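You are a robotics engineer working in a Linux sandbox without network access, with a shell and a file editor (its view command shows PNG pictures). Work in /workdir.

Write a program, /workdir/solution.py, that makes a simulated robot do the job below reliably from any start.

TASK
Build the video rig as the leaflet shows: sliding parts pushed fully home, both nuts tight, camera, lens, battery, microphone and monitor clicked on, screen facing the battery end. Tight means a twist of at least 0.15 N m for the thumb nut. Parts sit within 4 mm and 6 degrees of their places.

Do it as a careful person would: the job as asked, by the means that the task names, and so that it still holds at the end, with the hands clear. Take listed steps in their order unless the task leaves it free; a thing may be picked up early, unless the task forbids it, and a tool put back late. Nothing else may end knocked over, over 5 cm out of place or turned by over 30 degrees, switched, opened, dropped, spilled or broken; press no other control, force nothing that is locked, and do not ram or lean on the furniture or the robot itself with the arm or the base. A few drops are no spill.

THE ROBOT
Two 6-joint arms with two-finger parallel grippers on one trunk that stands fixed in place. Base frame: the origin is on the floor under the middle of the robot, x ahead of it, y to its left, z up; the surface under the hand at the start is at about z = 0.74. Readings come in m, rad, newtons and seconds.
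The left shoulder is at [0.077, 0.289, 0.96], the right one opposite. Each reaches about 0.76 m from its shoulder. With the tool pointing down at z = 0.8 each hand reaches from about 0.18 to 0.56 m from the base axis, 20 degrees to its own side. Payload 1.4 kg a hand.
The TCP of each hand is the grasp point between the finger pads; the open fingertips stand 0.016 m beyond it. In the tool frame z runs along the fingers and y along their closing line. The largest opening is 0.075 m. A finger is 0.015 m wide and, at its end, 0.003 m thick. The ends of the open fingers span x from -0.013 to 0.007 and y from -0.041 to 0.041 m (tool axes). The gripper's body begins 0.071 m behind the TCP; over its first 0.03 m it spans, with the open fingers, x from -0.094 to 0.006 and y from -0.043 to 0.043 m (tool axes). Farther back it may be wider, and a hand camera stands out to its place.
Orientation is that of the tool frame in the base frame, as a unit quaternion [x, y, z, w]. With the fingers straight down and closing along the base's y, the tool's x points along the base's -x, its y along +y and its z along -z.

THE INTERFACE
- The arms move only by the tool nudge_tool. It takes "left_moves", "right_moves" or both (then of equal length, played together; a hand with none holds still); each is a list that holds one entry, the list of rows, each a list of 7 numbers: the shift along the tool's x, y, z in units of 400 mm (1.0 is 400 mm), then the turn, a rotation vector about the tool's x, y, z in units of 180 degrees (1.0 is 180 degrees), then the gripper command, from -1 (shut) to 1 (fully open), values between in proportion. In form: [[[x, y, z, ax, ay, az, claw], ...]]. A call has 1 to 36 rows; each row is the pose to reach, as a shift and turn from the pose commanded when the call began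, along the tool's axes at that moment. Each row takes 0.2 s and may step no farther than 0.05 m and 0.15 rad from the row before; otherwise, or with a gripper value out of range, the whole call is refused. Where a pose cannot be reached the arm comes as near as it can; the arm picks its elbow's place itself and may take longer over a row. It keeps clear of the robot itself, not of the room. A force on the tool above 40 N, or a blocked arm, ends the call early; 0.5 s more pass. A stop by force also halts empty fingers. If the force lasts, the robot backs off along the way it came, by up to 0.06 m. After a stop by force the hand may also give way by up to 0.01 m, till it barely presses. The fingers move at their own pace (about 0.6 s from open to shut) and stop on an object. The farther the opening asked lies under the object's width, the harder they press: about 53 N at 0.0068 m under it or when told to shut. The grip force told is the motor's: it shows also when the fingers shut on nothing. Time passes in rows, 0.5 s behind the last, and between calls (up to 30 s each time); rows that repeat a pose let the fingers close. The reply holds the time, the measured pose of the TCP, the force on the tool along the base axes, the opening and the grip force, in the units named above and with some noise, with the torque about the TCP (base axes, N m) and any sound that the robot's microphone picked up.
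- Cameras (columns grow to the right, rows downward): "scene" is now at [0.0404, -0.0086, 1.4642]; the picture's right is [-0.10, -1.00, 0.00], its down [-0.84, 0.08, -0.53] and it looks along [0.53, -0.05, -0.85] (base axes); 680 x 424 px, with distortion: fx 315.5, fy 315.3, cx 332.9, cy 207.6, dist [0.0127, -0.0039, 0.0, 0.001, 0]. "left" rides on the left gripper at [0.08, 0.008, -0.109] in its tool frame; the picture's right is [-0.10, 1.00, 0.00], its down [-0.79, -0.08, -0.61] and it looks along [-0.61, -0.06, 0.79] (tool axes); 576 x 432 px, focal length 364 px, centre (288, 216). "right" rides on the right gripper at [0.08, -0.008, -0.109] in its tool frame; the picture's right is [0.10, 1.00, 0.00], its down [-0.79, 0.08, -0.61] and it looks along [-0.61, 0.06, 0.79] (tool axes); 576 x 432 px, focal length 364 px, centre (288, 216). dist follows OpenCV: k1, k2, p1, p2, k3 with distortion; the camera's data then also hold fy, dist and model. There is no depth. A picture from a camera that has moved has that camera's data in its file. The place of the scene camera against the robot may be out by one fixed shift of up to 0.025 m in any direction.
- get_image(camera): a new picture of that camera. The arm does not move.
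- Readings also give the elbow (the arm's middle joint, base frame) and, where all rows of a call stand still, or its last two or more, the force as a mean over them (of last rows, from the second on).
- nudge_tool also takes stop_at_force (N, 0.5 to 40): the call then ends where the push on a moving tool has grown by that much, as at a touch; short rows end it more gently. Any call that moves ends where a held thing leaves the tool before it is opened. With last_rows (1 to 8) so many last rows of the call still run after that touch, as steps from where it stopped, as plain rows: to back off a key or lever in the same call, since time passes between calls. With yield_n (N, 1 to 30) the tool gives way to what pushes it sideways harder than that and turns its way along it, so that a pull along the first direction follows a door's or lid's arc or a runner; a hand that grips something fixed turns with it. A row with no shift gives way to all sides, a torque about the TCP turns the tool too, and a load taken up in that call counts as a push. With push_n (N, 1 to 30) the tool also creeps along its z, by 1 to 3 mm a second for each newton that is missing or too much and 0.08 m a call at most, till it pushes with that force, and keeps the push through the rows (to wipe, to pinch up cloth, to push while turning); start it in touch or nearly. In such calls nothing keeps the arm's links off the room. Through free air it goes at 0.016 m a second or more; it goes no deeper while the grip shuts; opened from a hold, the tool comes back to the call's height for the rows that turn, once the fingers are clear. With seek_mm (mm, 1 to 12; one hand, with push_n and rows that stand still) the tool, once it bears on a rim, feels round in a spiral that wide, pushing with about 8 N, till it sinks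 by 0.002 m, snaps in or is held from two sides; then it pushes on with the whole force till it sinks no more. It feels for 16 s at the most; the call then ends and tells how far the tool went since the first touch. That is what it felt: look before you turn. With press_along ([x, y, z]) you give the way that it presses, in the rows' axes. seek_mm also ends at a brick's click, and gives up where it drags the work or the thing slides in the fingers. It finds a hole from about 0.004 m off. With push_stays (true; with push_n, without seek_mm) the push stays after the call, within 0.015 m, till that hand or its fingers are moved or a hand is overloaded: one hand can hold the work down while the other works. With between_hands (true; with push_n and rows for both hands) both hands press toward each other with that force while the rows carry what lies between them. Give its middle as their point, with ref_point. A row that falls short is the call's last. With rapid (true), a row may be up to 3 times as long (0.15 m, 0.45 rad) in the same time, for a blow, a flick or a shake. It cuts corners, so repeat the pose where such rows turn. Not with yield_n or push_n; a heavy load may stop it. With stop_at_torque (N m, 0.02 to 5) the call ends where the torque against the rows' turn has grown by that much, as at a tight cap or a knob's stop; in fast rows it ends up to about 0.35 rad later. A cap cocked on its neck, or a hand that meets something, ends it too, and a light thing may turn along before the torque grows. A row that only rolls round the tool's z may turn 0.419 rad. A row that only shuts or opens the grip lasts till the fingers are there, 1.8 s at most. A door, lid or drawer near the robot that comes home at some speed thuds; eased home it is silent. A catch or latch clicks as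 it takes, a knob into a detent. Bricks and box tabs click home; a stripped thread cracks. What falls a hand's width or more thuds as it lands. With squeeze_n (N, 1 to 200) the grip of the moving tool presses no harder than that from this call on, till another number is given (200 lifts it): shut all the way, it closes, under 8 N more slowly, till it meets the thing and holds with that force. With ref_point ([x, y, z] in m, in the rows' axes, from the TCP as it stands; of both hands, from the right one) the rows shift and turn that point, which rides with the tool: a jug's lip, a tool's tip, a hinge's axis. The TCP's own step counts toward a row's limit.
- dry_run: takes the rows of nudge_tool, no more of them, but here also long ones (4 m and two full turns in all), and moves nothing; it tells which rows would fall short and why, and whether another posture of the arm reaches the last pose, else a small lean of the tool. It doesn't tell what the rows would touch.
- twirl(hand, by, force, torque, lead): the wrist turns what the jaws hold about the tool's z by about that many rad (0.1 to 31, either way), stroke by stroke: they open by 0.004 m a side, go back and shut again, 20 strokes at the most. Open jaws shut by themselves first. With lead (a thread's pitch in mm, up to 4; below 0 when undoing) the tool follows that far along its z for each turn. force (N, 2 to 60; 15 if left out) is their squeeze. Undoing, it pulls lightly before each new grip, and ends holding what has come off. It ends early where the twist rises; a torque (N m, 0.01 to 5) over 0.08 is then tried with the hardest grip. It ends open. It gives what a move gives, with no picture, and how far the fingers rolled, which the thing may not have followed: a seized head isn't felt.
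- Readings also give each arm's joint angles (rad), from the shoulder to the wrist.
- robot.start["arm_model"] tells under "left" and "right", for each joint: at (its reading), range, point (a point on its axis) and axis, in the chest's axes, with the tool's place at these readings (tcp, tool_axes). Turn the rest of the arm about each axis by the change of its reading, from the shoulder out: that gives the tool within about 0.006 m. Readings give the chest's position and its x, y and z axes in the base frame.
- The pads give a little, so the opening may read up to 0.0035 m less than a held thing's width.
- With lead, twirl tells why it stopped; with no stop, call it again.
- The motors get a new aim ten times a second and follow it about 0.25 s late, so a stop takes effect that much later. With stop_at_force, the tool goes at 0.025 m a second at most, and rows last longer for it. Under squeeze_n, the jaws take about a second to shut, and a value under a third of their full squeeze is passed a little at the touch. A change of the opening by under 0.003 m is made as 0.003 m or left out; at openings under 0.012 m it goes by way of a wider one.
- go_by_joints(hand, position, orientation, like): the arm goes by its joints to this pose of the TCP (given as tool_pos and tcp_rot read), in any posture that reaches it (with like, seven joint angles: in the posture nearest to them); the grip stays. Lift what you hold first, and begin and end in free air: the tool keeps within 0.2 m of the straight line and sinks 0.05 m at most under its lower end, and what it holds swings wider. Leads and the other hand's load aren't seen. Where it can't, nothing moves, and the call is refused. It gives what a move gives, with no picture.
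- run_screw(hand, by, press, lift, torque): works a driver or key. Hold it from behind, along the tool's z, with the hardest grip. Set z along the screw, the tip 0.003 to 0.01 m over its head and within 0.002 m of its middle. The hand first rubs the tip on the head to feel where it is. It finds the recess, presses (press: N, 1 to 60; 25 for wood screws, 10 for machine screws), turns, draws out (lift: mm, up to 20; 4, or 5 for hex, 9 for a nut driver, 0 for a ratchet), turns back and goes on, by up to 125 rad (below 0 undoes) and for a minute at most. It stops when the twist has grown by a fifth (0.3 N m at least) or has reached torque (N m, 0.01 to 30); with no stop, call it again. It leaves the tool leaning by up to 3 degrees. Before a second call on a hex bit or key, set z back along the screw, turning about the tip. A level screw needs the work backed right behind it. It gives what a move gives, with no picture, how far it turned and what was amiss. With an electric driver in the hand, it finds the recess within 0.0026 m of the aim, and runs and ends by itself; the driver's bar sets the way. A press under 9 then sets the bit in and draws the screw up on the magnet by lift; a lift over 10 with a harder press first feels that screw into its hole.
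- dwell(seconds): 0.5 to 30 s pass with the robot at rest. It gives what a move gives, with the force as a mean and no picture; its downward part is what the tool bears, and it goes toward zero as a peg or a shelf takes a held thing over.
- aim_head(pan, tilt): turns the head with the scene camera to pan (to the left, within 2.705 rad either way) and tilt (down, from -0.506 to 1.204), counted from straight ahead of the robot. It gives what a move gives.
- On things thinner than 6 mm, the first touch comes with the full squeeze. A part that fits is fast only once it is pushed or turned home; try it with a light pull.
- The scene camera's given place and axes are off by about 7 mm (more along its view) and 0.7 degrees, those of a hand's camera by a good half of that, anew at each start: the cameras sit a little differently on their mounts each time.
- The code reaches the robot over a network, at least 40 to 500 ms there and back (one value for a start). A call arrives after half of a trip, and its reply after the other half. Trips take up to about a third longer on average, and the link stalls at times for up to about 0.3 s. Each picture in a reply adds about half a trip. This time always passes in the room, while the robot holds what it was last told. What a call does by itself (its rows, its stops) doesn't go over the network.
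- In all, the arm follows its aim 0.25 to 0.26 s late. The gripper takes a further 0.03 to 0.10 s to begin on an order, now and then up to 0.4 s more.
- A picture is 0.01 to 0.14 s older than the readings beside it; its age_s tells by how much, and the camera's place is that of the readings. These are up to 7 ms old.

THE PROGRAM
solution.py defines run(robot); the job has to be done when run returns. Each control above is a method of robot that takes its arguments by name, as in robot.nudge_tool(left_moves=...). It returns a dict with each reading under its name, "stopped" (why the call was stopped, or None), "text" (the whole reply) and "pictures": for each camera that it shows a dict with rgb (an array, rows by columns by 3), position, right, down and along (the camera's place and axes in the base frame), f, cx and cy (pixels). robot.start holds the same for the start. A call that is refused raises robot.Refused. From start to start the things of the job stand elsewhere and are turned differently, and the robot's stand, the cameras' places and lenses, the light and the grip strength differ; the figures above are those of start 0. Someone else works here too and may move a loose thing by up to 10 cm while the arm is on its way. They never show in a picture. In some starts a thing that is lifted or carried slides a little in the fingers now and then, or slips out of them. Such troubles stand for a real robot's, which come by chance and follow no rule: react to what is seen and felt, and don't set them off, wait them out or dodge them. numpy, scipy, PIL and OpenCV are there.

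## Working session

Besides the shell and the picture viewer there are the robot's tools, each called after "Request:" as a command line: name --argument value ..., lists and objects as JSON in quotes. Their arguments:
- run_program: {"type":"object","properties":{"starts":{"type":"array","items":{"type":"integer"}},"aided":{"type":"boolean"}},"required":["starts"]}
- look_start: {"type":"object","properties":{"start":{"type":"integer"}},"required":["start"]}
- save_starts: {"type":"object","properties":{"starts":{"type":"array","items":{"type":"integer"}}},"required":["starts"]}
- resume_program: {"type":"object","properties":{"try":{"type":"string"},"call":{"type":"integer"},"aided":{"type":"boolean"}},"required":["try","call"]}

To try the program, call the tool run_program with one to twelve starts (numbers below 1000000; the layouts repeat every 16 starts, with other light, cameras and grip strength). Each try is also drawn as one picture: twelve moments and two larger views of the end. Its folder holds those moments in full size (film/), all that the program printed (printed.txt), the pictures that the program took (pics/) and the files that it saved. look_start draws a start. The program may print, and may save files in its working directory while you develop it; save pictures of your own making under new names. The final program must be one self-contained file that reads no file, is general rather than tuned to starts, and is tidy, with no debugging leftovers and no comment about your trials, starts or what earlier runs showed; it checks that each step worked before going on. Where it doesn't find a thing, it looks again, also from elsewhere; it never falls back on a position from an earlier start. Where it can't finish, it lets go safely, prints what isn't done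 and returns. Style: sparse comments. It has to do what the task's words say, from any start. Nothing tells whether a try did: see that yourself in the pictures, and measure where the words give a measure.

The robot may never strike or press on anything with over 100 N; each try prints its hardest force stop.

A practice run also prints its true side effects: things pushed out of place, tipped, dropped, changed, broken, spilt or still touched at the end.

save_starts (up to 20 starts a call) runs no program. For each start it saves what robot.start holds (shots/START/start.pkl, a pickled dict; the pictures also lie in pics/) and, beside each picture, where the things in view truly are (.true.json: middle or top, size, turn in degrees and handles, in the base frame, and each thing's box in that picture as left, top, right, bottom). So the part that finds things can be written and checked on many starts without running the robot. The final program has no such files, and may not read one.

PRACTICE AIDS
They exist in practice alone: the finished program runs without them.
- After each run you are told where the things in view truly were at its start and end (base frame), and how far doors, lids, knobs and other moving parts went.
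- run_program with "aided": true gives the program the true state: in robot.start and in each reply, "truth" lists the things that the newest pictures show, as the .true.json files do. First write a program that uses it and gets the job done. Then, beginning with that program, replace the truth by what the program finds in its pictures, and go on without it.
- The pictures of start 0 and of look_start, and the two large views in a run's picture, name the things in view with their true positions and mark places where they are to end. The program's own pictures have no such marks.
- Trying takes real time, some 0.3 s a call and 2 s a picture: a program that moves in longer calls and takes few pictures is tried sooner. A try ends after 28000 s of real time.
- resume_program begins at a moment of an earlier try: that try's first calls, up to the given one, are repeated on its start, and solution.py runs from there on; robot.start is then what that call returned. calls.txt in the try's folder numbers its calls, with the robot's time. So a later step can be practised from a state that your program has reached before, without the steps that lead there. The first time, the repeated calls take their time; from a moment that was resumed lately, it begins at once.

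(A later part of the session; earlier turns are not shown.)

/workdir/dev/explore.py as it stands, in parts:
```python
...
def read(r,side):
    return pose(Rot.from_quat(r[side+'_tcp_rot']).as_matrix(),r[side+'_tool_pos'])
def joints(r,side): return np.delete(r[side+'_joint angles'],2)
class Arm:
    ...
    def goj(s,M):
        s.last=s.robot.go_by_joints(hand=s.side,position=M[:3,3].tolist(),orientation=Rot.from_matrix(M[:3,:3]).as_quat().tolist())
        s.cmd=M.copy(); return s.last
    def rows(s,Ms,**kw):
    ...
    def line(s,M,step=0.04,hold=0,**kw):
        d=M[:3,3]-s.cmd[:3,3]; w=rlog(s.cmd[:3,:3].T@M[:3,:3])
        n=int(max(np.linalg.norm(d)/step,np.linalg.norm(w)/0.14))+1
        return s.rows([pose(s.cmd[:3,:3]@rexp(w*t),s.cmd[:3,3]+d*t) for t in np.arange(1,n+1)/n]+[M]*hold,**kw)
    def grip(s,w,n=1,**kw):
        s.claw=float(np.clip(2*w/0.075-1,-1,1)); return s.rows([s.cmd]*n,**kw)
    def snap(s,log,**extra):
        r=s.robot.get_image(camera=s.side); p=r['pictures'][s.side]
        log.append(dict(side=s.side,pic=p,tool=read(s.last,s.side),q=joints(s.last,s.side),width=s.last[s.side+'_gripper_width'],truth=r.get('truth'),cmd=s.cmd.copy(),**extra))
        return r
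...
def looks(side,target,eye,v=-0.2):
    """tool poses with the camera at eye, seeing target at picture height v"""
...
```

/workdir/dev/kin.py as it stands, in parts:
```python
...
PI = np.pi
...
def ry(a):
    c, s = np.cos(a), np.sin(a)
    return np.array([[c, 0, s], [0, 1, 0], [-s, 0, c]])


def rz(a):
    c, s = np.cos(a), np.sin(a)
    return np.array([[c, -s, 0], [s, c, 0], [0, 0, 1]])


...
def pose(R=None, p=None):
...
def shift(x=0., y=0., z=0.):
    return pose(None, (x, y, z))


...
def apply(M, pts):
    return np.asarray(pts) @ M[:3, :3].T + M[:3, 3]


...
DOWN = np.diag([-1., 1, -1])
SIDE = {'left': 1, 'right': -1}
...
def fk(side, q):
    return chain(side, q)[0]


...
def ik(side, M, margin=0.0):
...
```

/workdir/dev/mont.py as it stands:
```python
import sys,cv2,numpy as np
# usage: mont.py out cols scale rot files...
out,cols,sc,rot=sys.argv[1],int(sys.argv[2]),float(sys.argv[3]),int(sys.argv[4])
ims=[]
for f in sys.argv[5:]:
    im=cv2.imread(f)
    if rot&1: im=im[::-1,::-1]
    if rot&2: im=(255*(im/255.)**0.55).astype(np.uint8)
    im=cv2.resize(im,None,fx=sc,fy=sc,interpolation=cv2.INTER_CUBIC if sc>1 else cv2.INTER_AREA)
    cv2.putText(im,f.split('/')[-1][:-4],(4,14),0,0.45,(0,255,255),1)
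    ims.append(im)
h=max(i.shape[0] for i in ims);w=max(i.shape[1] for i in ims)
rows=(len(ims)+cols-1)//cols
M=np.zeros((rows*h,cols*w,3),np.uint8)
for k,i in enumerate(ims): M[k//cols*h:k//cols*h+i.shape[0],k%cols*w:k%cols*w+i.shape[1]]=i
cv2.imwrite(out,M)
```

View /workdir/tmp/m1.png

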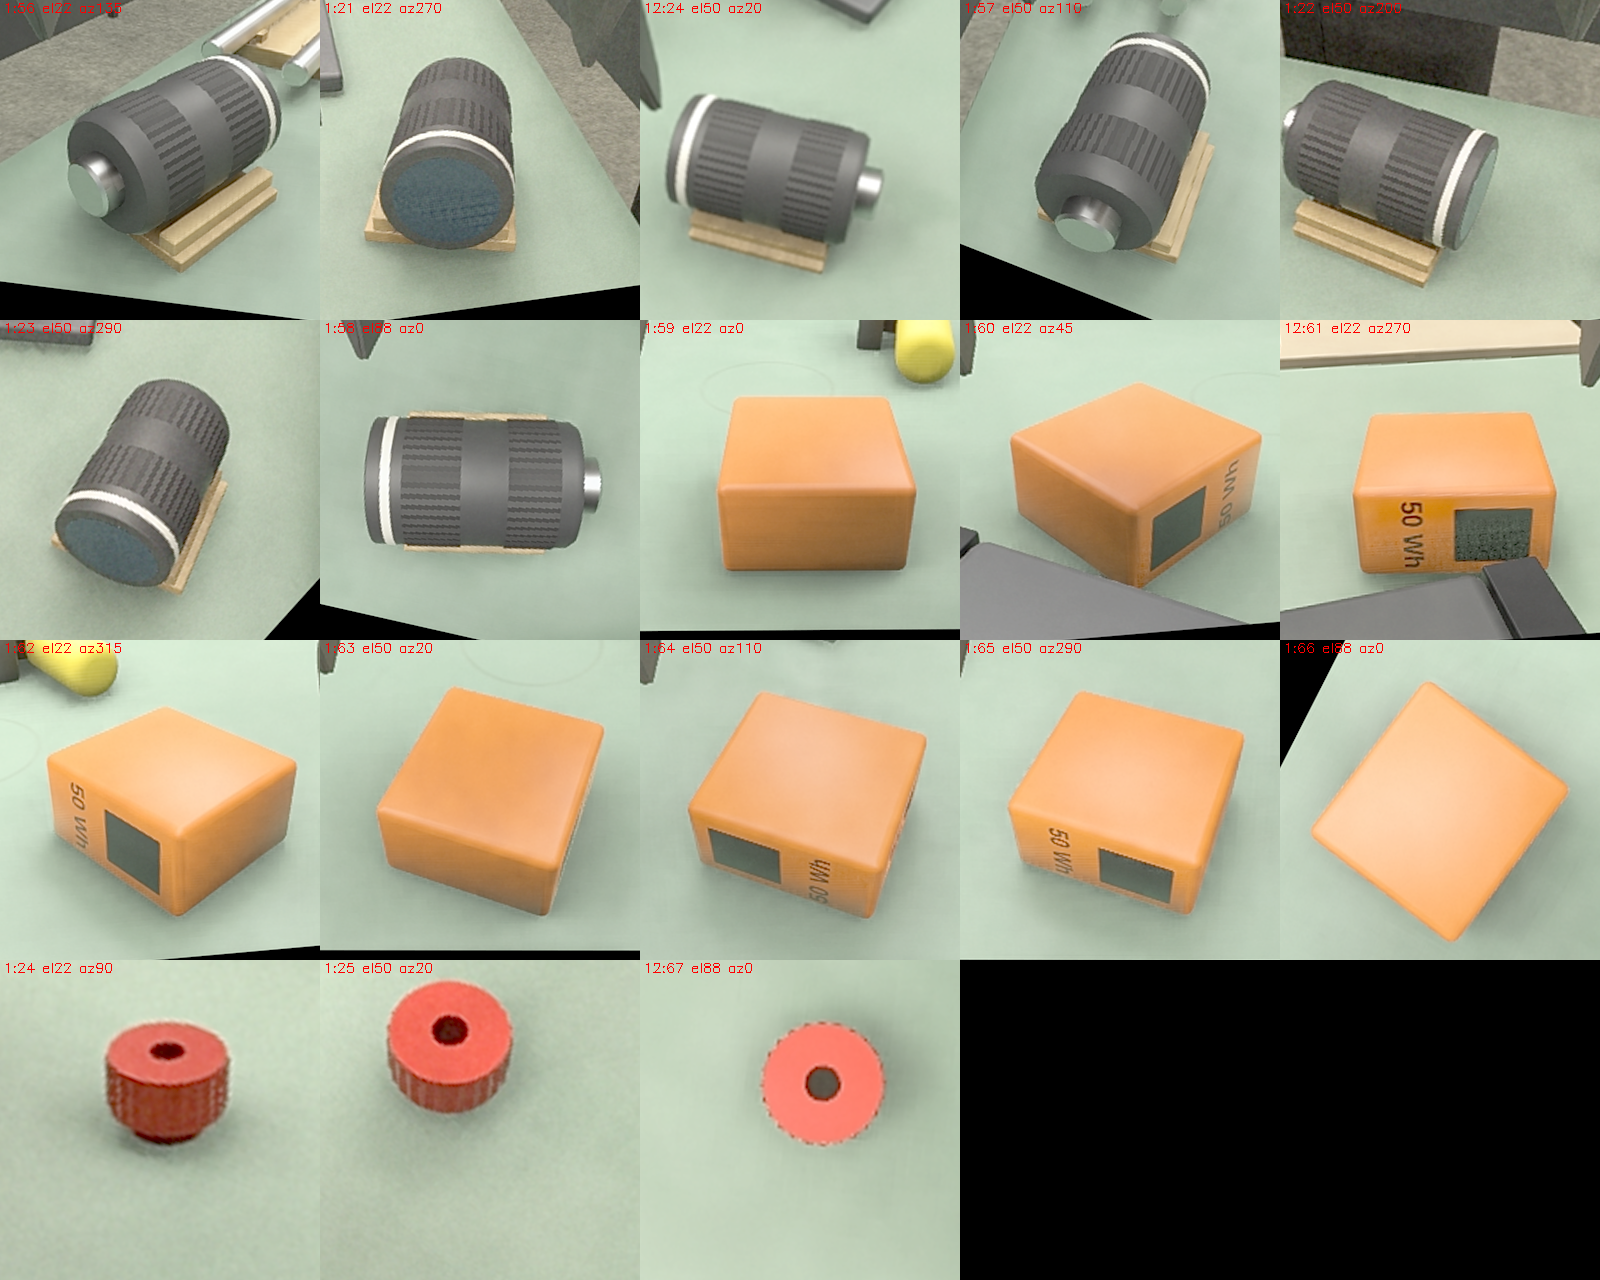

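View /workdir/tmp/m2.png

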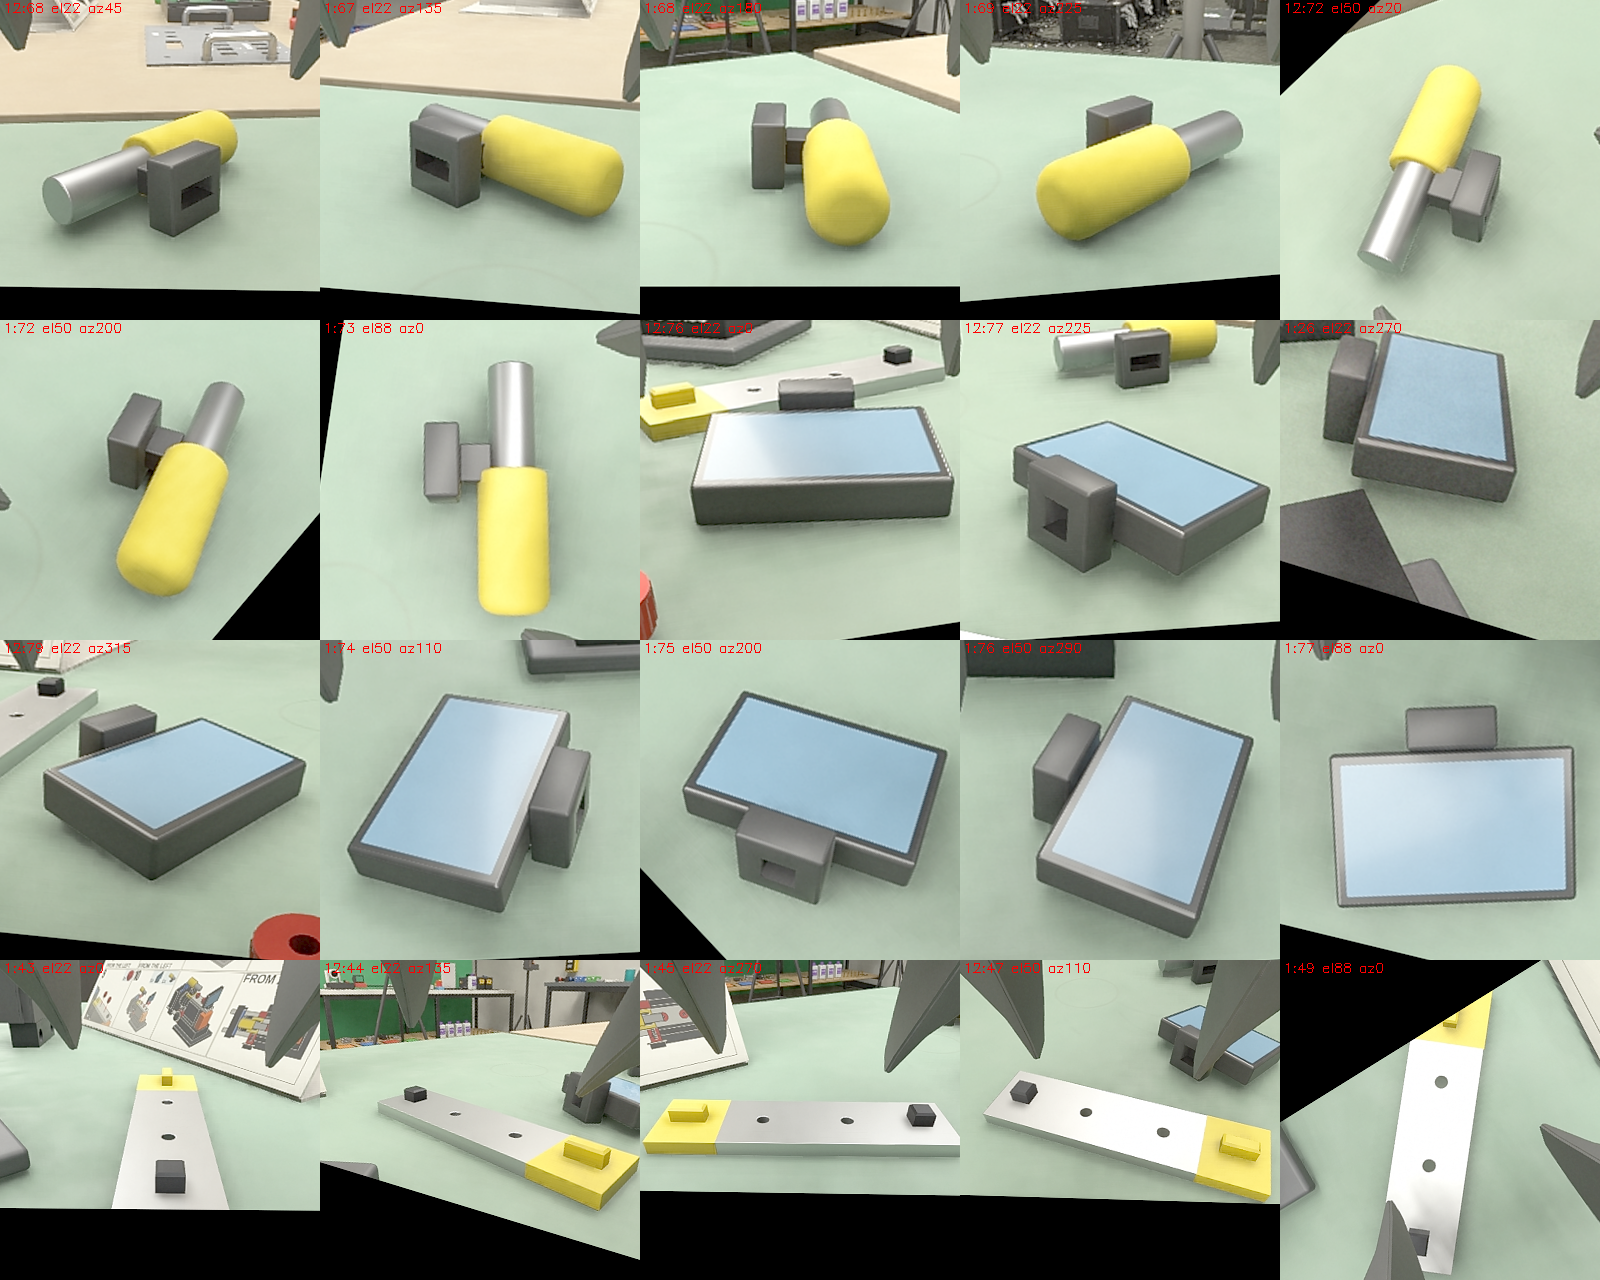

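View /workdir/tmp/m3.png

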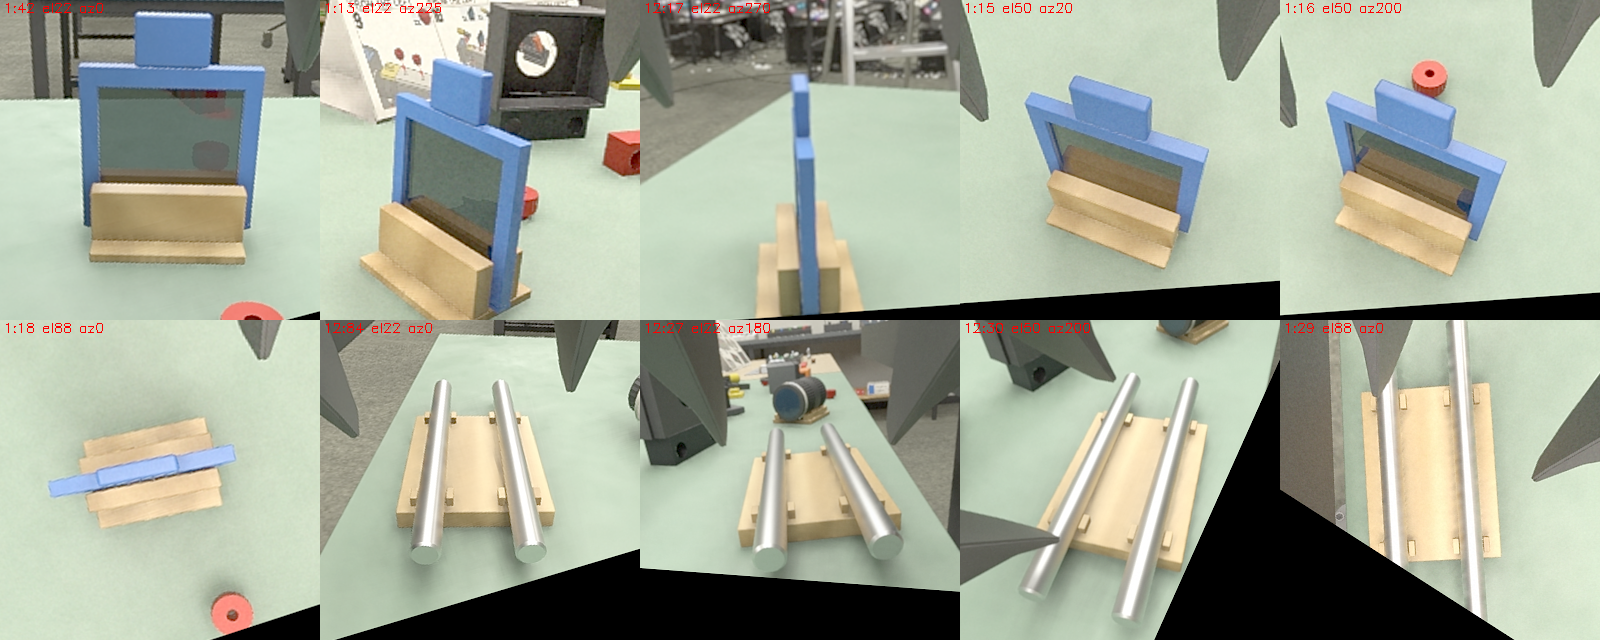

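```bash
cd /workdir
cat > solution.py <<'E'
import sys; sys.path.insert(0,'/workdir/dev')
from explore import *
def run(robot):
    np.set_printoptions(precision=1,suppress=True,linewidth=170)
    L,R=Arm(robot,'left'),Arm(robot,'right'); log=[]; fr=[]
    # own fingers
    for a in (L,R):
        a.goj(pose(ry(0.45)@DOWN,(0.3,0.3*SIDE[a.side],0.95)))
        for w in (0.075,0.04,0.0,0.075):
            a.grip(w); a.snap(log,name='own')
    # left hand seen by right camera
    for yaw in (0,PI/2,-PI/2+0.3):
        M=pose(rz(yaw)@DOWN,(0.36,0.08,0.93)); L.goj(M); 
        t=apply(M,[-0.03,0,-0.06]); best=None
        for M2,q in looks('right',t,t+np.array([0,-0.27,0.02]),-0.15):
            if best is None or M2[0,0]*0+M2[2,0]<best[0]: best=(M2[2,0],M2)
        R.goj(best[1]); R.snap(log,name='other',other=read(R.last,'left'))
    R.goj(pose(DOWN,(0.3,-0.35,1.0)))
    def rec(tag):
        qc=ik('left',L.cmd); q=joints(L.last,'left'); e=read(L.last,'left')
        print(tag.ljust(10),'dq',(q-qc)*1000,'dp',(e[:3,3]-L.cmd[:3,3])*1000,'F',np.array(L.last['left_wrist_force']),L.last['clock']); fr.append((tag,qc,q))
    M0=pose(DOWN,(0.36,0.15,0.93)); L.goj(M0); rec('goj'); q0=ik('left',M0)
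    L.rows([M0]*3); rec('hold')
    for k in (1,2,3,4,6,8,12,8,4,0,-4,-8,-12):
        L.rows([fk('left',q0+0.004*k*np.array([1,1,-1,1,1,1]))]); rec(f'q{k}')
    for amp in (0.03,0.02):
      for sg in (1,-1):
        L.rows([fk('left',q0+sg*amp*(-0.75)**i*np.array([1,1,-1,1,1,1])) for i in range(12)]+[M0]); rec('dither')
    for sg in (1,-1):
        L.rows([fk('left',q0+sg*0.06*(1-i/8)*np.array([1,1,-1,1,1,1])) for i in range(9)]); rec('slow')
    L.rows([M0]*10); rec('hold')
    pickle.dump((log,fr),open('log.pkl','wb'))
    # push the base
    R.grip(0)
    P=pose(rz(0.3)@DOWN,(0.45,-0.19,0.88)); R.goj(P); R.line(shift(z=-0.10)@P)
    for k in range(8):
        r=R.line(shift(y=0.02)@R.cmd,step=0.005); print(r['right_tool_pos'],R.cmd[:3,3]*1000,r['right_wrist_force'],r['stopped'])
    R.line(shift(y=-0.01,z=0.12)@R.cmd)
E
```

```text
(no output)
```

Request:
run_program --starts '[5]' --aided true

```text
start 5: the program crashed; ended at 0 s after 1 calls; force stops 0; side effects: none; picture: runs/007_start5/film.png
truly, at the start (base frame, m): rig base middle [0.452, -0.047, 0.769], turned -98.0 degrees; support rod middle [0.33, 0.286, 0.759], turned -175.0 degrees; support rod middle [0.38, 0.29, 0.759], turned -175.0 degrees; focus unit middle [0.614, -0.04, 0.774], turned -49.0 degrees; matte box middle [0.517, 0.169, 0.794], turned 141.0 degrees; filter frame middle [0.427, 0.459, 0.795], turned -101.0 degrees; top plate middle [0.478, -0.315, 0.749], turned 59.0 degrees; box camera middle [0.332, -0.302, 0.769], turned 97.0 degrees; camera lens middle [0.354, 0.11, 0.77], turned 175.0 degrees; rig battery middle [0.398, -0.456, 0.756], turned 158.0 degrees; thumb nut middle [0.608, 0.058, 0.748], turned 12.0 degrees; thumb nut middle [0.321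, -0.442, 0.748], turned 114.0 degrees; camera microphone middle [0.638, -0.281, 0.755], turned -120.0 degrees; camera monitor middle [0.553, -0.49, 0.752], turned 40.0 degrees; rod rest middle [0.355, 0.288, 0.749], turned -85.0 degrees; filter rest middle [0.427, 0.459, 0.755], turned -101.0 degrees
truly, at the end (base frame, m): rig base middle [0.452, -0.047, 0.769], turned -98.0 degrees; support rod middle [0.33, 0.286, 0.759], turned -175.0 degrees; support rod middle [0.38, 0.29, 0.759], turned -175.0 degrees; focus unit middle [0.614, -0.04, 0.774], turned -49.0 degrees; matte box middle [0.517, 0.169, 0.794], turned 141.0 degrees; filter frame middle [0.427, 0.459, 0.795], turned -101.0 degrees; top plate middle [0.478, -0.315, 0.749], turned 59.0 degrees; box camera middle [0.332, -0.302, 0.769], turned 97.0 degrees; camera lens middle [0.354, 0.11, 0.77], turned 175.0 degrees; rig battery middle [0.398, -0.456, 0.756], turned 158.0 degrees; thumb nut middle [0.608, 0.058, 0.748], turned 12.0 degrees; thumb nut middle [0.321, -0.442, 0.748], turned 114.0 degrees; camera microphone middle [0.638, -0.281, 0.755], turned -120.0 degrees; camera monitor middle [0.553, -0.49, 0.752], turned 40.0 degrees; rod rest middle [0.355, 0.288, 0.749], turned -85.0 degrees; filter rest middle [0.427, 0.459, 0.755], turned -101.0 degrees
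Traceback (most recent call last):
  File "solution.py", line 8, in run
    a.goj(pose(ry(0.45)@DOWN,(0.3,0.3*SIDE[a.side],0.95)))
    ~~~~~^^^^^^^^^^^^^^^^^^^^^^^^^^^^^^^^^^^^^^^^^^^^^^^^^
  File "/workdir/dev/explore.py", line 13, in goj
    s.last=s.robot.go_by_joints(hand=s.side,position=M[:3,3].tolist(),orientation=Rot.from_matrix(M[:3,:3]).as_quat().tolist())
           ~~~~~~~~~~~~~~~~~~~~^^^^^^^^^^^^^^^^^^^^^^^^^^^^^^^^^^^^^^^^^^^^^^^^^^^^^^^^^^^^^^^^^^^^^^^^^^^^^^^^^^^^^^^^^^^^^^^^
Refused: it found no way there; nothing moved
```

```bash
cd /workdir; sed -i 's/pose(ry(0.45)@DOWN,(0.3,0.3\*SIDE\[a.side\],0.95))/pose(ry(0.3)@DOWN,(0.3,0.4*SIDE[a.side],0.9))/' solution.py
```

```text
(no output)
```

Request:
run_program --starts '[5]' --aided true

```text
start 5: the program crashed; ended at 14 s after 22 calls; force stops 0; side effects: none; picture: runs/008_start5/film.png
truly, at the start (base frame, m): rig base middle [0.452, -0.047, 0.769], turned -98.0 degrees; support rod middle [0.33, 0.286, 0.759], turned -175.0 degrees; support rod middle [0.38, 0.29, 0.759], turned -175.0 degrees; focus unit middle [0.614, -0.04, 0.774], turned -49.0 degrees; matte box middle [0.517, 0.169, 0.794], turned 141.0 degrees; filter frame middle [0.427, 0.459, 0.795], turned -101.0 degrees; top plate middle [0.478, -0.315, 0.749], turned 59.0 degrees; box camera middle [0.332, -0.302, 0.769], turned 97.0 degrees; camera lens middle [0.354, 0.11, 0.77], turned 175.0 degrees; rig battery middle [0.398, -0.456, 0.756], turned 158.0 degrees; thumb nut middle [0.608, 0.058, 0.748], turned 12.0 degrees; thumb nut middle [0.321, -0.442, 0.748], turned 114.0 degrees; camera microphone middle [0.638, -0.281, 0.755], turned -120.0 degrees; camera monitor middle [0.553,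 -0.49, 0.752], turned 40.0 degrees; rod rest middle [0.355, 0.288, 0.749], turned -85.0 degrees; filter rest middle [0.427, 0.459, 0.755], turned -101.0 degrees
truly, at the end (base frame, m): rig base middle [0.452, -0.047, 0.769], turned -98.0 degrees; support rod middle [0.33, 0.286, 0.759], turned -175.0 degrees; support rod middle [0.38, 0.29, 0.759], turned -175.0 degrees; focus unit middle [0.614, -0.04, 0.774], turned -49.0 degrees; matte box middle [0.517, 0.169, 0.794], turned 141.0 degrees; filter frame middle [0.427, 0.459, 0.795], turned -101.0 degrees; top plate middle [0.478, -0.315, 0.749], turned 59.0 degrees; box camera middle [0.332, -0.302, 0.769], turned 97.0 degrees; camera lens middle [0.354, 0.11, 0.77], turned 175.0 degrees; rig battery middle [0.398, -0.456, 0.756], turned 158.0 degrees; thumb nut middle [0.321, -0.442, 0.748], turned 114.0 degrees; camera microphone middle [0.638, -0.281, 0.755], turned -120.0 degrees; camera monitor middle [0.553, -0.49, 0.752], turned 40.0 degrees; lens rest middle [0.356, 0.114, 0.746], turned -95.0 degrees; rod rest middle [0.355, 0.288, 0.749], turned -85.0 degrees; filter rest middle [0.427, 0.459, 0.755], turned -101.0 degrees
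Traceback (most recent call last):
  File "solution.py", line 13, in run
    M=pose(rz(yaw)@DOWN,(0.36,0.08,0.93)); L.goj(M);
                                           ~~~~~^^^
  File "/workdir/dev/explore.py", line 13, in goj
    s.last=s.robot.go_by_joints(hand=s.side,position=M[:3,3].tolist(),orientation=Rot.from_matrix(M[:3,:3]).as_quat().tolist())
           ~~~~~~~~~~~~~~~~~~~~^^^^^^^^^^^^^^^^^^^^^^^^^^^^^^^^^^^^^^^^^^^^^^^^^^^^^^^^^^^^^^^^^^^^^^^^^^^^^^^^^^^^^^^^^^^^^^^^
Refused: it found no way there; nothing moved
```

```bash
cd /workdir; python3 - <<'E'
s=open('solution.py').read()
s=s.replace("for yaw in (0,PI/2,-PI/2+0.3):","for yaw in (0,1.1,-PI/2):").replace("        R.goj(best[1]); R.snap(log,name='other',other=read(R.last,'left'))","        try: R.goj(best[1]); R.snap(log,name='other',other=read(R.last,'left'))\n        except Exception as e: print(e)")
open('solution.py','w').write(s)
E
```

```text
(no output)
```

Request:
run_program --starts '[5]' --aided true

```text
start 5: the program crashed; ended at 16 s after 25 calls; force stops 0; side effects: none; picture: runs/009_start5/film.png
truly, at the start (base frame, m): rig base middle [0.452, -0.047, 0.769], turned -98.0 degrees; support rod middle [0.33, 0.286, 0.759], turned -175.0 degrees; support rod middle [0.38, 0.29, 0.759], turned -175.0 degrees; focus unit middle [0.614, -0.04, 0.774], turned -49.0 degrees; matte box middle [0.517, 0.169, 0.794], turned 141.0 degrees; filter frame middle [0.427, 0.459, 0.795], turned -101.0 degrees; top plate middle [0.478, -0.315, 0.749], turned 59.0 degrees; box camera middle [0.332, -0.302, 0.769], turned 97.0 degrees; camera lens middle [0.354, 0.11, 0.77], turned 175.0 degrees; rig battery middle [0.398, -0.456, 0.756], turned 158.0 degrees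; thumb nut middle [0.608, 0.058, 0.748], turned 12.0 degrees; thumb nut middle [0.321, -0.442, 0.748], turned 114.0 degrees; camera microphone middle [0.638, -0.281, 0.755], turned -120.0 degrees; camera monitor middle [0.553, -0.49, 0.752], turned 40.0 degrees; rod rest middle [0.355, 0.288, 0.749], turned -85.0 degrees; filter rest middle [0.427, 0.459, 0.755], turned -101.0 degrees
truly, at the end (base frame, m): rig base middle [0.452, -0.047, 0.769], turned -98.0 degrees; support rod middle [0.33, 0.286, 0.759], turned -175.0 degrees; support rod middle [0.38, 0.29, 0.759], turned -175.0 degrees; focus unit middle [0.614, -0.04, 0.774], turned -49.0 degrees; matte box middle [0.517, 0.169, 0.794], turned 141.0 degrees; filter frame middle [0.427, 0.459, 0.795], turned -101.0 degrees; top plate middle [0.478, -0.315, 0.749], turned 59.0 degrees; box camera middle [0.332, -0.302, 0.769], turned 97.0 degrees; camera lens middle [0.354, 0.11, 0.77], turned 175.0 degrees; rig battery middle [0.398, -0.456, 0.756], turned 158.0 degrees; thumb nut middle [0.608, 0.058, 0.748], turned 12.0 degrees; thumb nut middle [0.321, -0.442, 0.748], turned 114.0 degrees; camera microphone middle [0.638, -0.281, 0.755], turned -120.0 degrees; camera monitor middle [0.553, -0.49, 0.752], turned 40.0 degrees; lens rest middle [0.356, 0.114, 0.746], turned -95.0 degrees; rod rest middle [0.355, 0.288, 0.749], turned -85.0 degrees
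Traceback (most recent call last):
  File "solution.py", line 13, in run
    M=pose(rz(yaw)@DOWN,(0.36,0.08,0.93)); L.goj(M);
                                           ~~~~~^^^
  File "/workdir/dev/explore.py", line 13, in goj
    s.last=s.robot.go_by_joints(hand=s.side,position=M[:3,3].tolist(),orientation=Rot.from_matrix(M[:3,:3]).as_quat().tolist())
           ~~~~~~~~~~~~~~~~~~~~^^^^^^^^^^^^^^^^^^^^^^^^^^^^^^^^^^^^^^^^^^^^^^^^^^^^^^^^^^^^^^^^^^^^^^^^^^^^^^^^^^^^^^^^^^^^^^^^
Refused: it found no way there; nothing moved
```

```bash
cd /workdir; python3 - <<'E'
s=open('solution.py').read()
s=s.replace("        M=pose(rz(yaw)@DOWN,(0.36,0.08,0.93)); L.goj(M);","        R.goj(pose(DOWN,(0.3,-0.35,1.0))); M=pose(rz(yaw)@DOWN,(0.36,0.12,0.93)); print(ik('left',M))\n        try: L.goj(M)\n        except Exception as e: print(e); continue")
open('solution.py','w').write(s)
E
```

```text
(no output)
```

Request:
run_program --starts '[5]' --aided true

```text
start 5: the program ran to its end; ended at 73 s after 65 calls; force stops 0; side effects: none; picture: runs/010_start5/film.png
truly, at the start (base frame, m): rig base middle [0.452, -0.047, 0.769], turned -98.0 degrees; support rod middle [0.33, 0.286, 0.759], turned -175.0 degrees; support rod middle [0.38, 0.29, 0.759], turned -175.0 degrees; focus unit middle [0.614, -0.04, 0.774], turned -49.0 degrees; matte box middle [0.517, 0.169, 0.794], turned 141.0 degrees; filter frame middle [0.427, 0.459, 0.795], turned -101.0 degrees; top plate middle [0.478, -0.315, 0.749], turned 59.0 degrees; box camera middle [0.332, -0.302, 0.769], turned 97.0 degrees; camera lens middle [0.354, 0.11, 0.77], turned 175.0 degrees; rig battery middle [0.398, -0.456, 0.756], turned 158.0 degrees; thumb nut middle [0.608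, 0.058, 0.748], turned 12.0 degrees; thumb nut middle [0.321, -0.442, 0.748], turned 114.0 degrees; camera microphone middle [0.638, -0.281, 0.755], turned -120.0 degrees; camera monitor middle [0.553, -0.49, 0.752], turned 40.0 degrees; rod rest middle [0.355, 0.288, 0.749], turned -85.0 degrees; filter rest middle [0.427, 0.459, 0.755], turned -101.0 degrees
truly, at the end (base frame, m): rig base middle [0.452, -0.045, 0.769], turned -98.0 degrees; support rod middle [0.33, 0.286, 0.759], turned -175.0 degrees; support rod middle [0.38, 0.29, 0.759], turned -175.0 degrees; focus unit middle [0.614, -0.04, 0.774], turned -49.0 degrees; matte box middle [0.517, 0.169, 0.794], turned 141.0 degrees; filter frame middle [0.427, 0.459, 0.795], turned -101.0 degrees; box camera middle [0.332, -0.302, 0.769], turned 97.0 degrees; camera lens middle [0.354, 0.11, 0.77], turned 175.0 degrees; rig battery middle [0.398, -0.456, 0.756], turned 158.0 degrees; thumb nut middle [0.608, 0.058, 0.748], turned 12.0 degrees; thumb nut middle [0.321, -0.442, 0.748], turned 114.0 degrees; camera monitor middle [0.553, -0.49, 0.752], turned 40.0 degrees; lens rest middle [0.356, 0.114, 0.746], turned -95.0 degrees; rod rest middle [0.355, 0.288, 0.749], turned -85.0 degrees; leaflet middle [0.8, 0.04, 0.873], turned -87.0 degrees; filter rest middle [0.427, 0.459, 0.755], turned -101.0 degrees
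 -0.4] 24.8
hold       dq [ 2.8 -8.3  7.6 -7.8  3.2 -8.2] dp [0.3 0.6 0.5] F [-3.1  2.4 -0.9] 26.0
q1         dq [ -1.2 -12.3  11.6 -11.8  -0.8  -8.2] dp [0.4 0.8 0.9] F [-2.5  1.  -1. ] 26.8
q2         dq [ -0.2 -10.3   8.6  -5.8  -0.8  -7.2] dp [-0.2  0.5  1.2] F [-1.8  1.8 -0.9] 27.5
q3         dq [ -2.2 -14.3  12.6  -9.8  -6.8  -8.2] dp [-0.6  0.3  1.4] F [-3.9  2.2 -1.3] 28.3
q4         dq [-5.2 -8.3  7.6 -8.8 -5.8 -5.2] dp [0.3 0.9 0.6] F [-4.4  3.4 -1.8] 29.1
q6         dq [ -6.2 -14.3  12.6 -11.8  -9.8  -9.2] dp [-0.4  0.7  1.5] F [-8.3  4.3 -3.9] 29.8
q8         dq [ -5.2 -15.3  16.6 -12.8  -5.8  -5.2] dp [-0.6  1.1  1.1] F [-5.7  3.3 -2. ] 30.6
q12        dq [ -3.2 -14.3  11.6 -12.8  -9.8 -10.2] dp [0.3 0.1 1.6] F [-6.2  3.7 -1.5] 31.4
q8         dq [ 5.8  1.7 -4.4  3.2  4.2  3.8] dp [-0.3 -1.4  0.5] F [-4.1  1.1 -1.6] 32.1
q4         dq [ 5.8 14.7 -8.4  7.2  8.2  7.8] dp [-0.4 -1.1 -2.6] F [ 0.1  0.6 -0.9] 33.1
q0         dq [  5.8  21.7 -15.4  12.2  12.2  12.8] dp [ 0.5 -0.8 -3.1] F [ 5.5 -1.9  1.7] 33.9
q-4        dq [  7.8  18.7 -15.4  15.2  11.2  11.8] dp [-0.3 -1.1 -1.9] F [ 6.8 -4.9  1.3] 34.7
q-8        dq [  2.8  16.7 -15.4  13.2   6.2   6.8] dp [ 0.4 -0.8 -1.8] F [ 8.4 -4.3  1.2] 35.4
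q-12       dq [  4.8  13.7 -10.4  13.2   8.2  10.8] dp [-0.5 -0.2 -1.8] F [-0.2 -0.2 -1.7] 36.3
dither     dq [ 0.8 -6.3  2.6  6.2 -1.8  0.8] dp [-1.9  0.3  1.4] F [-4.   1.9 -1.7] 39.5
dither     dq [ 0.8 -2.3  2.6 -0.8  2.2  2.8] dp [-0.2 -0.2  0.4] F [0.9 0.1 0.8] 42.6
dither     dq [ 2.8 -1.3  0.6  0.2 -1.8  0.8] dp [-0.4 -1.   0.3] F [ 0.2 -0.5  0.6] 45.8
dither     dq [ 2.8 -1.3  3.6  0.2  0.2  2.8] dp [-1.4 -0.5 -0.6] F [-3.4  1.9 -1.9] 49.0
slow       dq [ 2.8 11.7 -3.4  6.2  7.2  7.8] dp [-0.8  0.3 -3.2] F [ 6.7 -3.9  0.3] 51.4
slow       dq [ -4.2 -15.3  16.6 -14.8 -10.8 -11.2] dp [-0.3  0.3  0.9] F [-4.8  2.2 -0.8] 53.7
hold       dq [ -4.2 -15.3  16.6 -14.8 -10.8 -11.2] dp [-0.3  0.3  0.9] F [-3.6  2.3 -1.5] 56.3
[0.4523, -0.1717, 0.7836] [ 450. -170.  780.] [-6.1, -2.8, 0.1] None
[0.4526, -0.1518, 0.783] [ 450. -150.  780.] [-7.0, -4.1, 0.3] None
[0.4525, -0.1318, 0.7834] [ 450. -130.  780.] [-8.4, -5.0, -0.1] None
[0.4525, -0.1242, 0.7853] [ 450. -110.  780.] [-10.0, -8.5, 2.4] None
[0.4524, -0.1233, 0.7867] [450. -90. 780.] [-6.2, -9.7, 1.8] None
[0.452, -0.122, 0.7877] [450. -70. 780.] [-7.5, -13.5, 3.0] None
[0.4517, -0.121, 0.7893] [450. -50. 780.] [-8.7, -18.1, 1.7] None
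[0.4519, -0.1196, 0.7905] [450. -30. 780.] [-9.1, -22.1, 1.9] None
```

```bash
cd /workdir; head -8 runs/010_start5/printed.txt; ls runs/010_start5/pics/*.png | tr '\n' ' '; python3 dev/mont.py tmp/m.png 3 1 3 $(ls runs/010_start5/pics/*.png | tail -n +4 | sed -n '1p;2p;3p;9p;10p;11p')
```

```text
[0.5 0.5 1.5 1.2 1.6 0.5]
[0.4 0.3 1.7 1.2 1.6 1.5]
[ 0.6  0.4  1.5  1.2  1.6 -0.9]
goj        dq [ 0.8 -8.3  7.6 -9.8  3.2 -6.2] dp [0.4 0.4 0.6] F [-1.6  0.9 -0.4] 24.8
hold       dq [ 2.8 -8.3  7.6 -7.8  3.2 -8.2] dp [0.3 0.6 0.5] F [-3.1  2.4 -0.9] 26.0
q1         dq [ -1.2 -12.3  11.6 -11.8  -0.8  -8.2] dp [0.4 0.8 0.9] F [-2.5  1.  -1. ] 26.8
q2         dq [ -0.2 -10.3   8.6  -5.8  -0.8  -7.2] dp [-0.2  0.5  1.2] F [-1.8  1.8 -0.9] 27.5
q3         dq [ -2.2 -14.3  12.6  -9.8  -6.8  -8.2] dp [-0.6  0.3  1.4] F [-3.9  2.2 -1.3] 28.3
runs/010_start5/pics/000_left.png runs/010_start5/pics/000_right.png runs/010_start5/pics/000_scene.png runs/010_start5/pics/003_left.png runs/010_start5/pics/005_left.png runs/010_start5/pics/007_left.png runs/010_start5/pics/010_left.png runs/010_start5/pics/013_right.png runs/010_start5/pics/015_right.png runs/010_start5/pics/017_right.png runs/010_start5/pics/020_right.png runs/010_start5/pics/024_right.png runs/010_start5/pics/029_right.png runs/010_start5/pics/034_right.png 
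```

View /workdir/tmp/m.png

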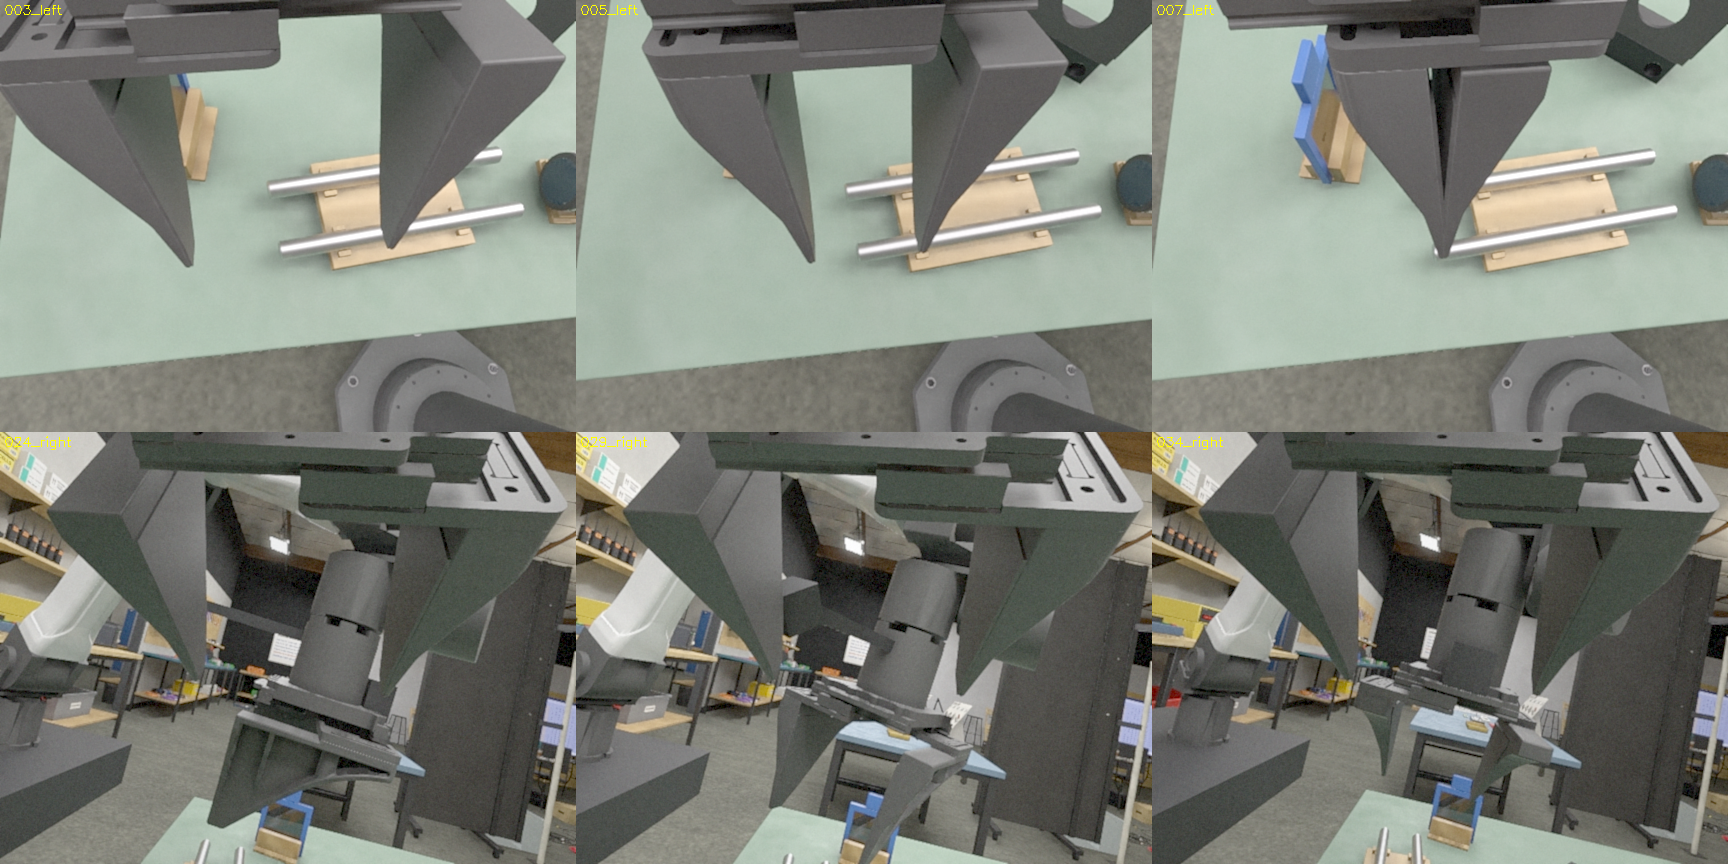

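```bash
cd /workdir; cat > solution.py <<'E'
import sys; sys.path.insert(0,'/workdir/dev')
from explore import *
def run(robot):
    np.set_printoptions(precision=1,suppress=True,linewidth=170)
    L,R=Arm(robot,'left'),Arm(robot,'right'); log=[]
    def base():
        t=[t for t in robot.get_image(camera='scene')['truth'] if t['name']=='rig base'][0]; return t['centre'],t['yaw'],t['tilt']
    R.grip(0)
    # push at the battery end, sideways
    P=pose(rz(0.3)@DOWN,(0.375,-0.085,0.88)); R.goj(P); R.line(shift(z=-0.10)@P)
    for k in range(9):
        r=R.line(shift(x=0.015)@R.cmd,step=0.005); print(r['right_tool_pos'],R.cmd[:3,3]*1000,r['right_wrist_force'],r['stopped'],base())
        if r['stopped']: break
    R.line(pose(R.cmd[:3,:3],np.array(r['right_tool_pos'])-[0.01,0,0]));R.line(shift(z=0.12)@R.cmd)
    c,yaw,_=base()
    P=pose(rz(0.3)@DOWN,(c[0]+0.11,c[1],0.88)); P=pose(rz(0.3)@DOWN,(c[0]-0.03,c[1]-0.125,0.88)); R.goj(P); R.line(shift(z=-0.10)@P)
    for k in range(8):
        r=R.line(shift(y=0.03)@R.cmd,step=0.005); print(r['right_tool_pos'],R.cmd[:3,3]*1000,r['right_wrist_force'],r['stopped'],base())
        if r['stopped']: break
    R.line(pose(R.cmd[:3,:3],np.array(r['right_tool_pos'])-[0,0.01,0]));R.line(shift(z=0.12)@R.cmd)
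E
```

```text
(no output)
```

Request:
run_program --starts '[5]' --aided true

```text
start 5: the program ran to its end; ended at 37 s after 42 calls; force stops 2, the hardest at 55 N; side effects: wj rig base is still touched; picture: runs/011_start5/film.png
truly, at the start (base frame, m): rig base middle [0.452, -0.047, 0.769], turned -98.0 degrees; support rod middle [0.33, 0.286, 0.759], turned -175.0 degrees; support rod middle [0.38, 0.29, 0.759], turned -175.0 degrees; focus unit middle [0.614, -0.04, 0.774], turned -49.0 degrees; matte box middle [0.517, 0.169, 0.794], turned 141.0 degrees; filter frame middle [0.427, 0.459, 0.795], turned -101.0 degrees; top plate middle [0.478, -0.315, 0.749], turned 59.0 degrees; box camera middle [0.332, -0.302, 0.769], turned 97.0 degrees; camera lens middle [0.354, 0.11, 0.77], turned 175.0 degrees; rig battery middle [0.398, -0.456, 0.756], turned 158.0 degrees; thumb nut middle [0.608, 0.058, 0.748], turned 12.0 degrees; thumb nut middle [0.321, -0.442, 0.748], turned 114.0 degrees; camera microphone middle [0.638, -0.281, 0.755], turned -120.0 degrees; camera monitor middle [0.553, -0.49, 0.752], turned 40.0 degrees; rod rest middle [0.355, 0.288, 0.749], turned -85.0 degrees; filter rest middle [0.427, 0.459, 0.755], turned -101.0 degrees
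truly, at the end (base frame, m): rig base middle [0.452, -0.025, 0.769], turned -102.0 degrees; support rod middle [0.33, 0.286, 0.759], turned -175.0 degrees; support rod middle [0.38, 0.29, 0.759], turned -175.0 degrees; focus unit middle [0.614, -0.04, 0.774], turned -49.0 degrees; matte box middle [0.517, 0.169, 0.794], turned 141.0 degrees; filter frame middle [0.427, 0.459, 0.795], turned -101.0 degrees; top plate middle [0.478, -0.315, 0.749], turned 59.0 degrees; box camera middle [0.332, -0.302, 0.769], turned 97.0 degrees; camera lens middle [0.354, 0.11, 0.77], turned 175.0 degrees; rig battery middle [0.398, -0.456, 0.756], turned 158.0 degrees; thumb nut middle [0.608, 0.058, 0.748], turned 12.0 degrees; thumb nut middle [0.321, -0.442, 0.748], turned 114.0 degrees; camera microphone middle [0.638, -0.281, 0.755], turned -120.0 degrees; camera monitor middle [0.553, -0.49, 0.752], turned 40.0 degrees; lens rest middle [0.356, 0.114, 0.746], turned -95.0 degrees; rod rest middle [0.355, 0.288, 0.749], turned -85.0 degrees
[0.384, -0.0812, 0.7835] [390. -85. 780.] [-7.5, -2.7, 1.1] None ([0.452, -0.047, 0.769], -98.0, 0)
[0.3847, -0.0816, 0.7854] [405. -85. 780.] [-10.5, -2.0, 1.3] None ([0.452, -0.047, 0.769], -98.0, 0)
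[0.3855, -0.0816, 0.7875] [420. -85. 780.] [-13.9, -1.5, 1.2] None ([0.452, -0.047, 0.769], -98.0, 0)
[0.3864, -0.0817, 0.789] [435. -85. 780.] [-21.3, -4.4, 2.4] None ([0.452, -0.047, 0.769], -98.0, 0)
[0.3872, -0.0811, 0.791] [450. -85. 780.] [-17.9, -1.9, 3.0] None ([0.452, -0.047, 0.769], -98.0, 0)
[0.3937, -0.0823, 0.7963] [465. -85. 780.] [-25.7, -4.8, 5.7] None ([0.452, -0.047, 0.769], -98.0, 0)
[0.4001, -0.0828, 0.8009] [480. -85. 780.] [-24.3, -4.2, 4.3] None ([0.452, -0.047, 0.769], -98.0, 0)
[0.4038, -0.0818, 0.8087] [495. -85. 780.] [-27.0, -6.7, 6.5] None ([0.452, -0.047, 0.769], -98.0, 0)
STOPPED stopped in row 3 (right hand): the force on the tool passed its limit at 43 N (the readings are from after the stop); the commanded pose is now the measured one
[0.3848, -0.0871, 0.8119] [510. -85. 780.] [7.6, 4.2, -2.3] stopped in row 3 (right hand): the force on the tool passed its limit at 43 N (the readings are from after the stop); the commanded pose is now the measured one ([0.452, -0.047, 0.769], -98.0, 0)
[0.424, -0.1423, 0.7832] [ 422. -142.  780.] [-6.6, -4.3, 1.5] None ([0.452, -0.047, 0.769], -98.0, 0)
[0.4229, -0.1223, 0.7844] [ 422. -112.  780.] [-5.5, -7.1, 1.4] None ([0.452, -0.047, 0.769], -98.0, 0)
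[0.4222, -0.1205, 0.7862] [422. -82. 780.] [-6.1, -11.6, 1.3] None ([0.452, -0.047, 0.769], -98.0, 0)
[0.4218, -0.1188, 0.7884] [422. -52. 780.] [-5.6, -17.0, 1.8] None ([0.452, -0.047, 0.769], -98.0, 0)
[0.4217, -0.1168, 0.7906] [422. -22. 780.] [-6.2, -22.6, 3.3] None ([0.452, -0.047, 0.769], -98.0, 0)
[0.4162, -0.0961, 0.7991] [422.   8. 780.] [2.9, -16.9, 3.4] None ([0.451, -0.035, 0.769], -100.0, 0)
STOPPED stopped in row 7 (right hand): the force on the tool passed its limit at 55 N (the readings are from after the stop); the commanded pose is now the measured one
[0.4001, -0.0953, 0.8094] [422.  38. 780.] [7.0, 3.4, -1.2] stopped in row 7 (right hand): the force on the tool passed its limit at 55 N (the readings are from after the stop); the commanded pose is now the measured one ([0.452, -0.025, 0.769], -102.0, 0)
```

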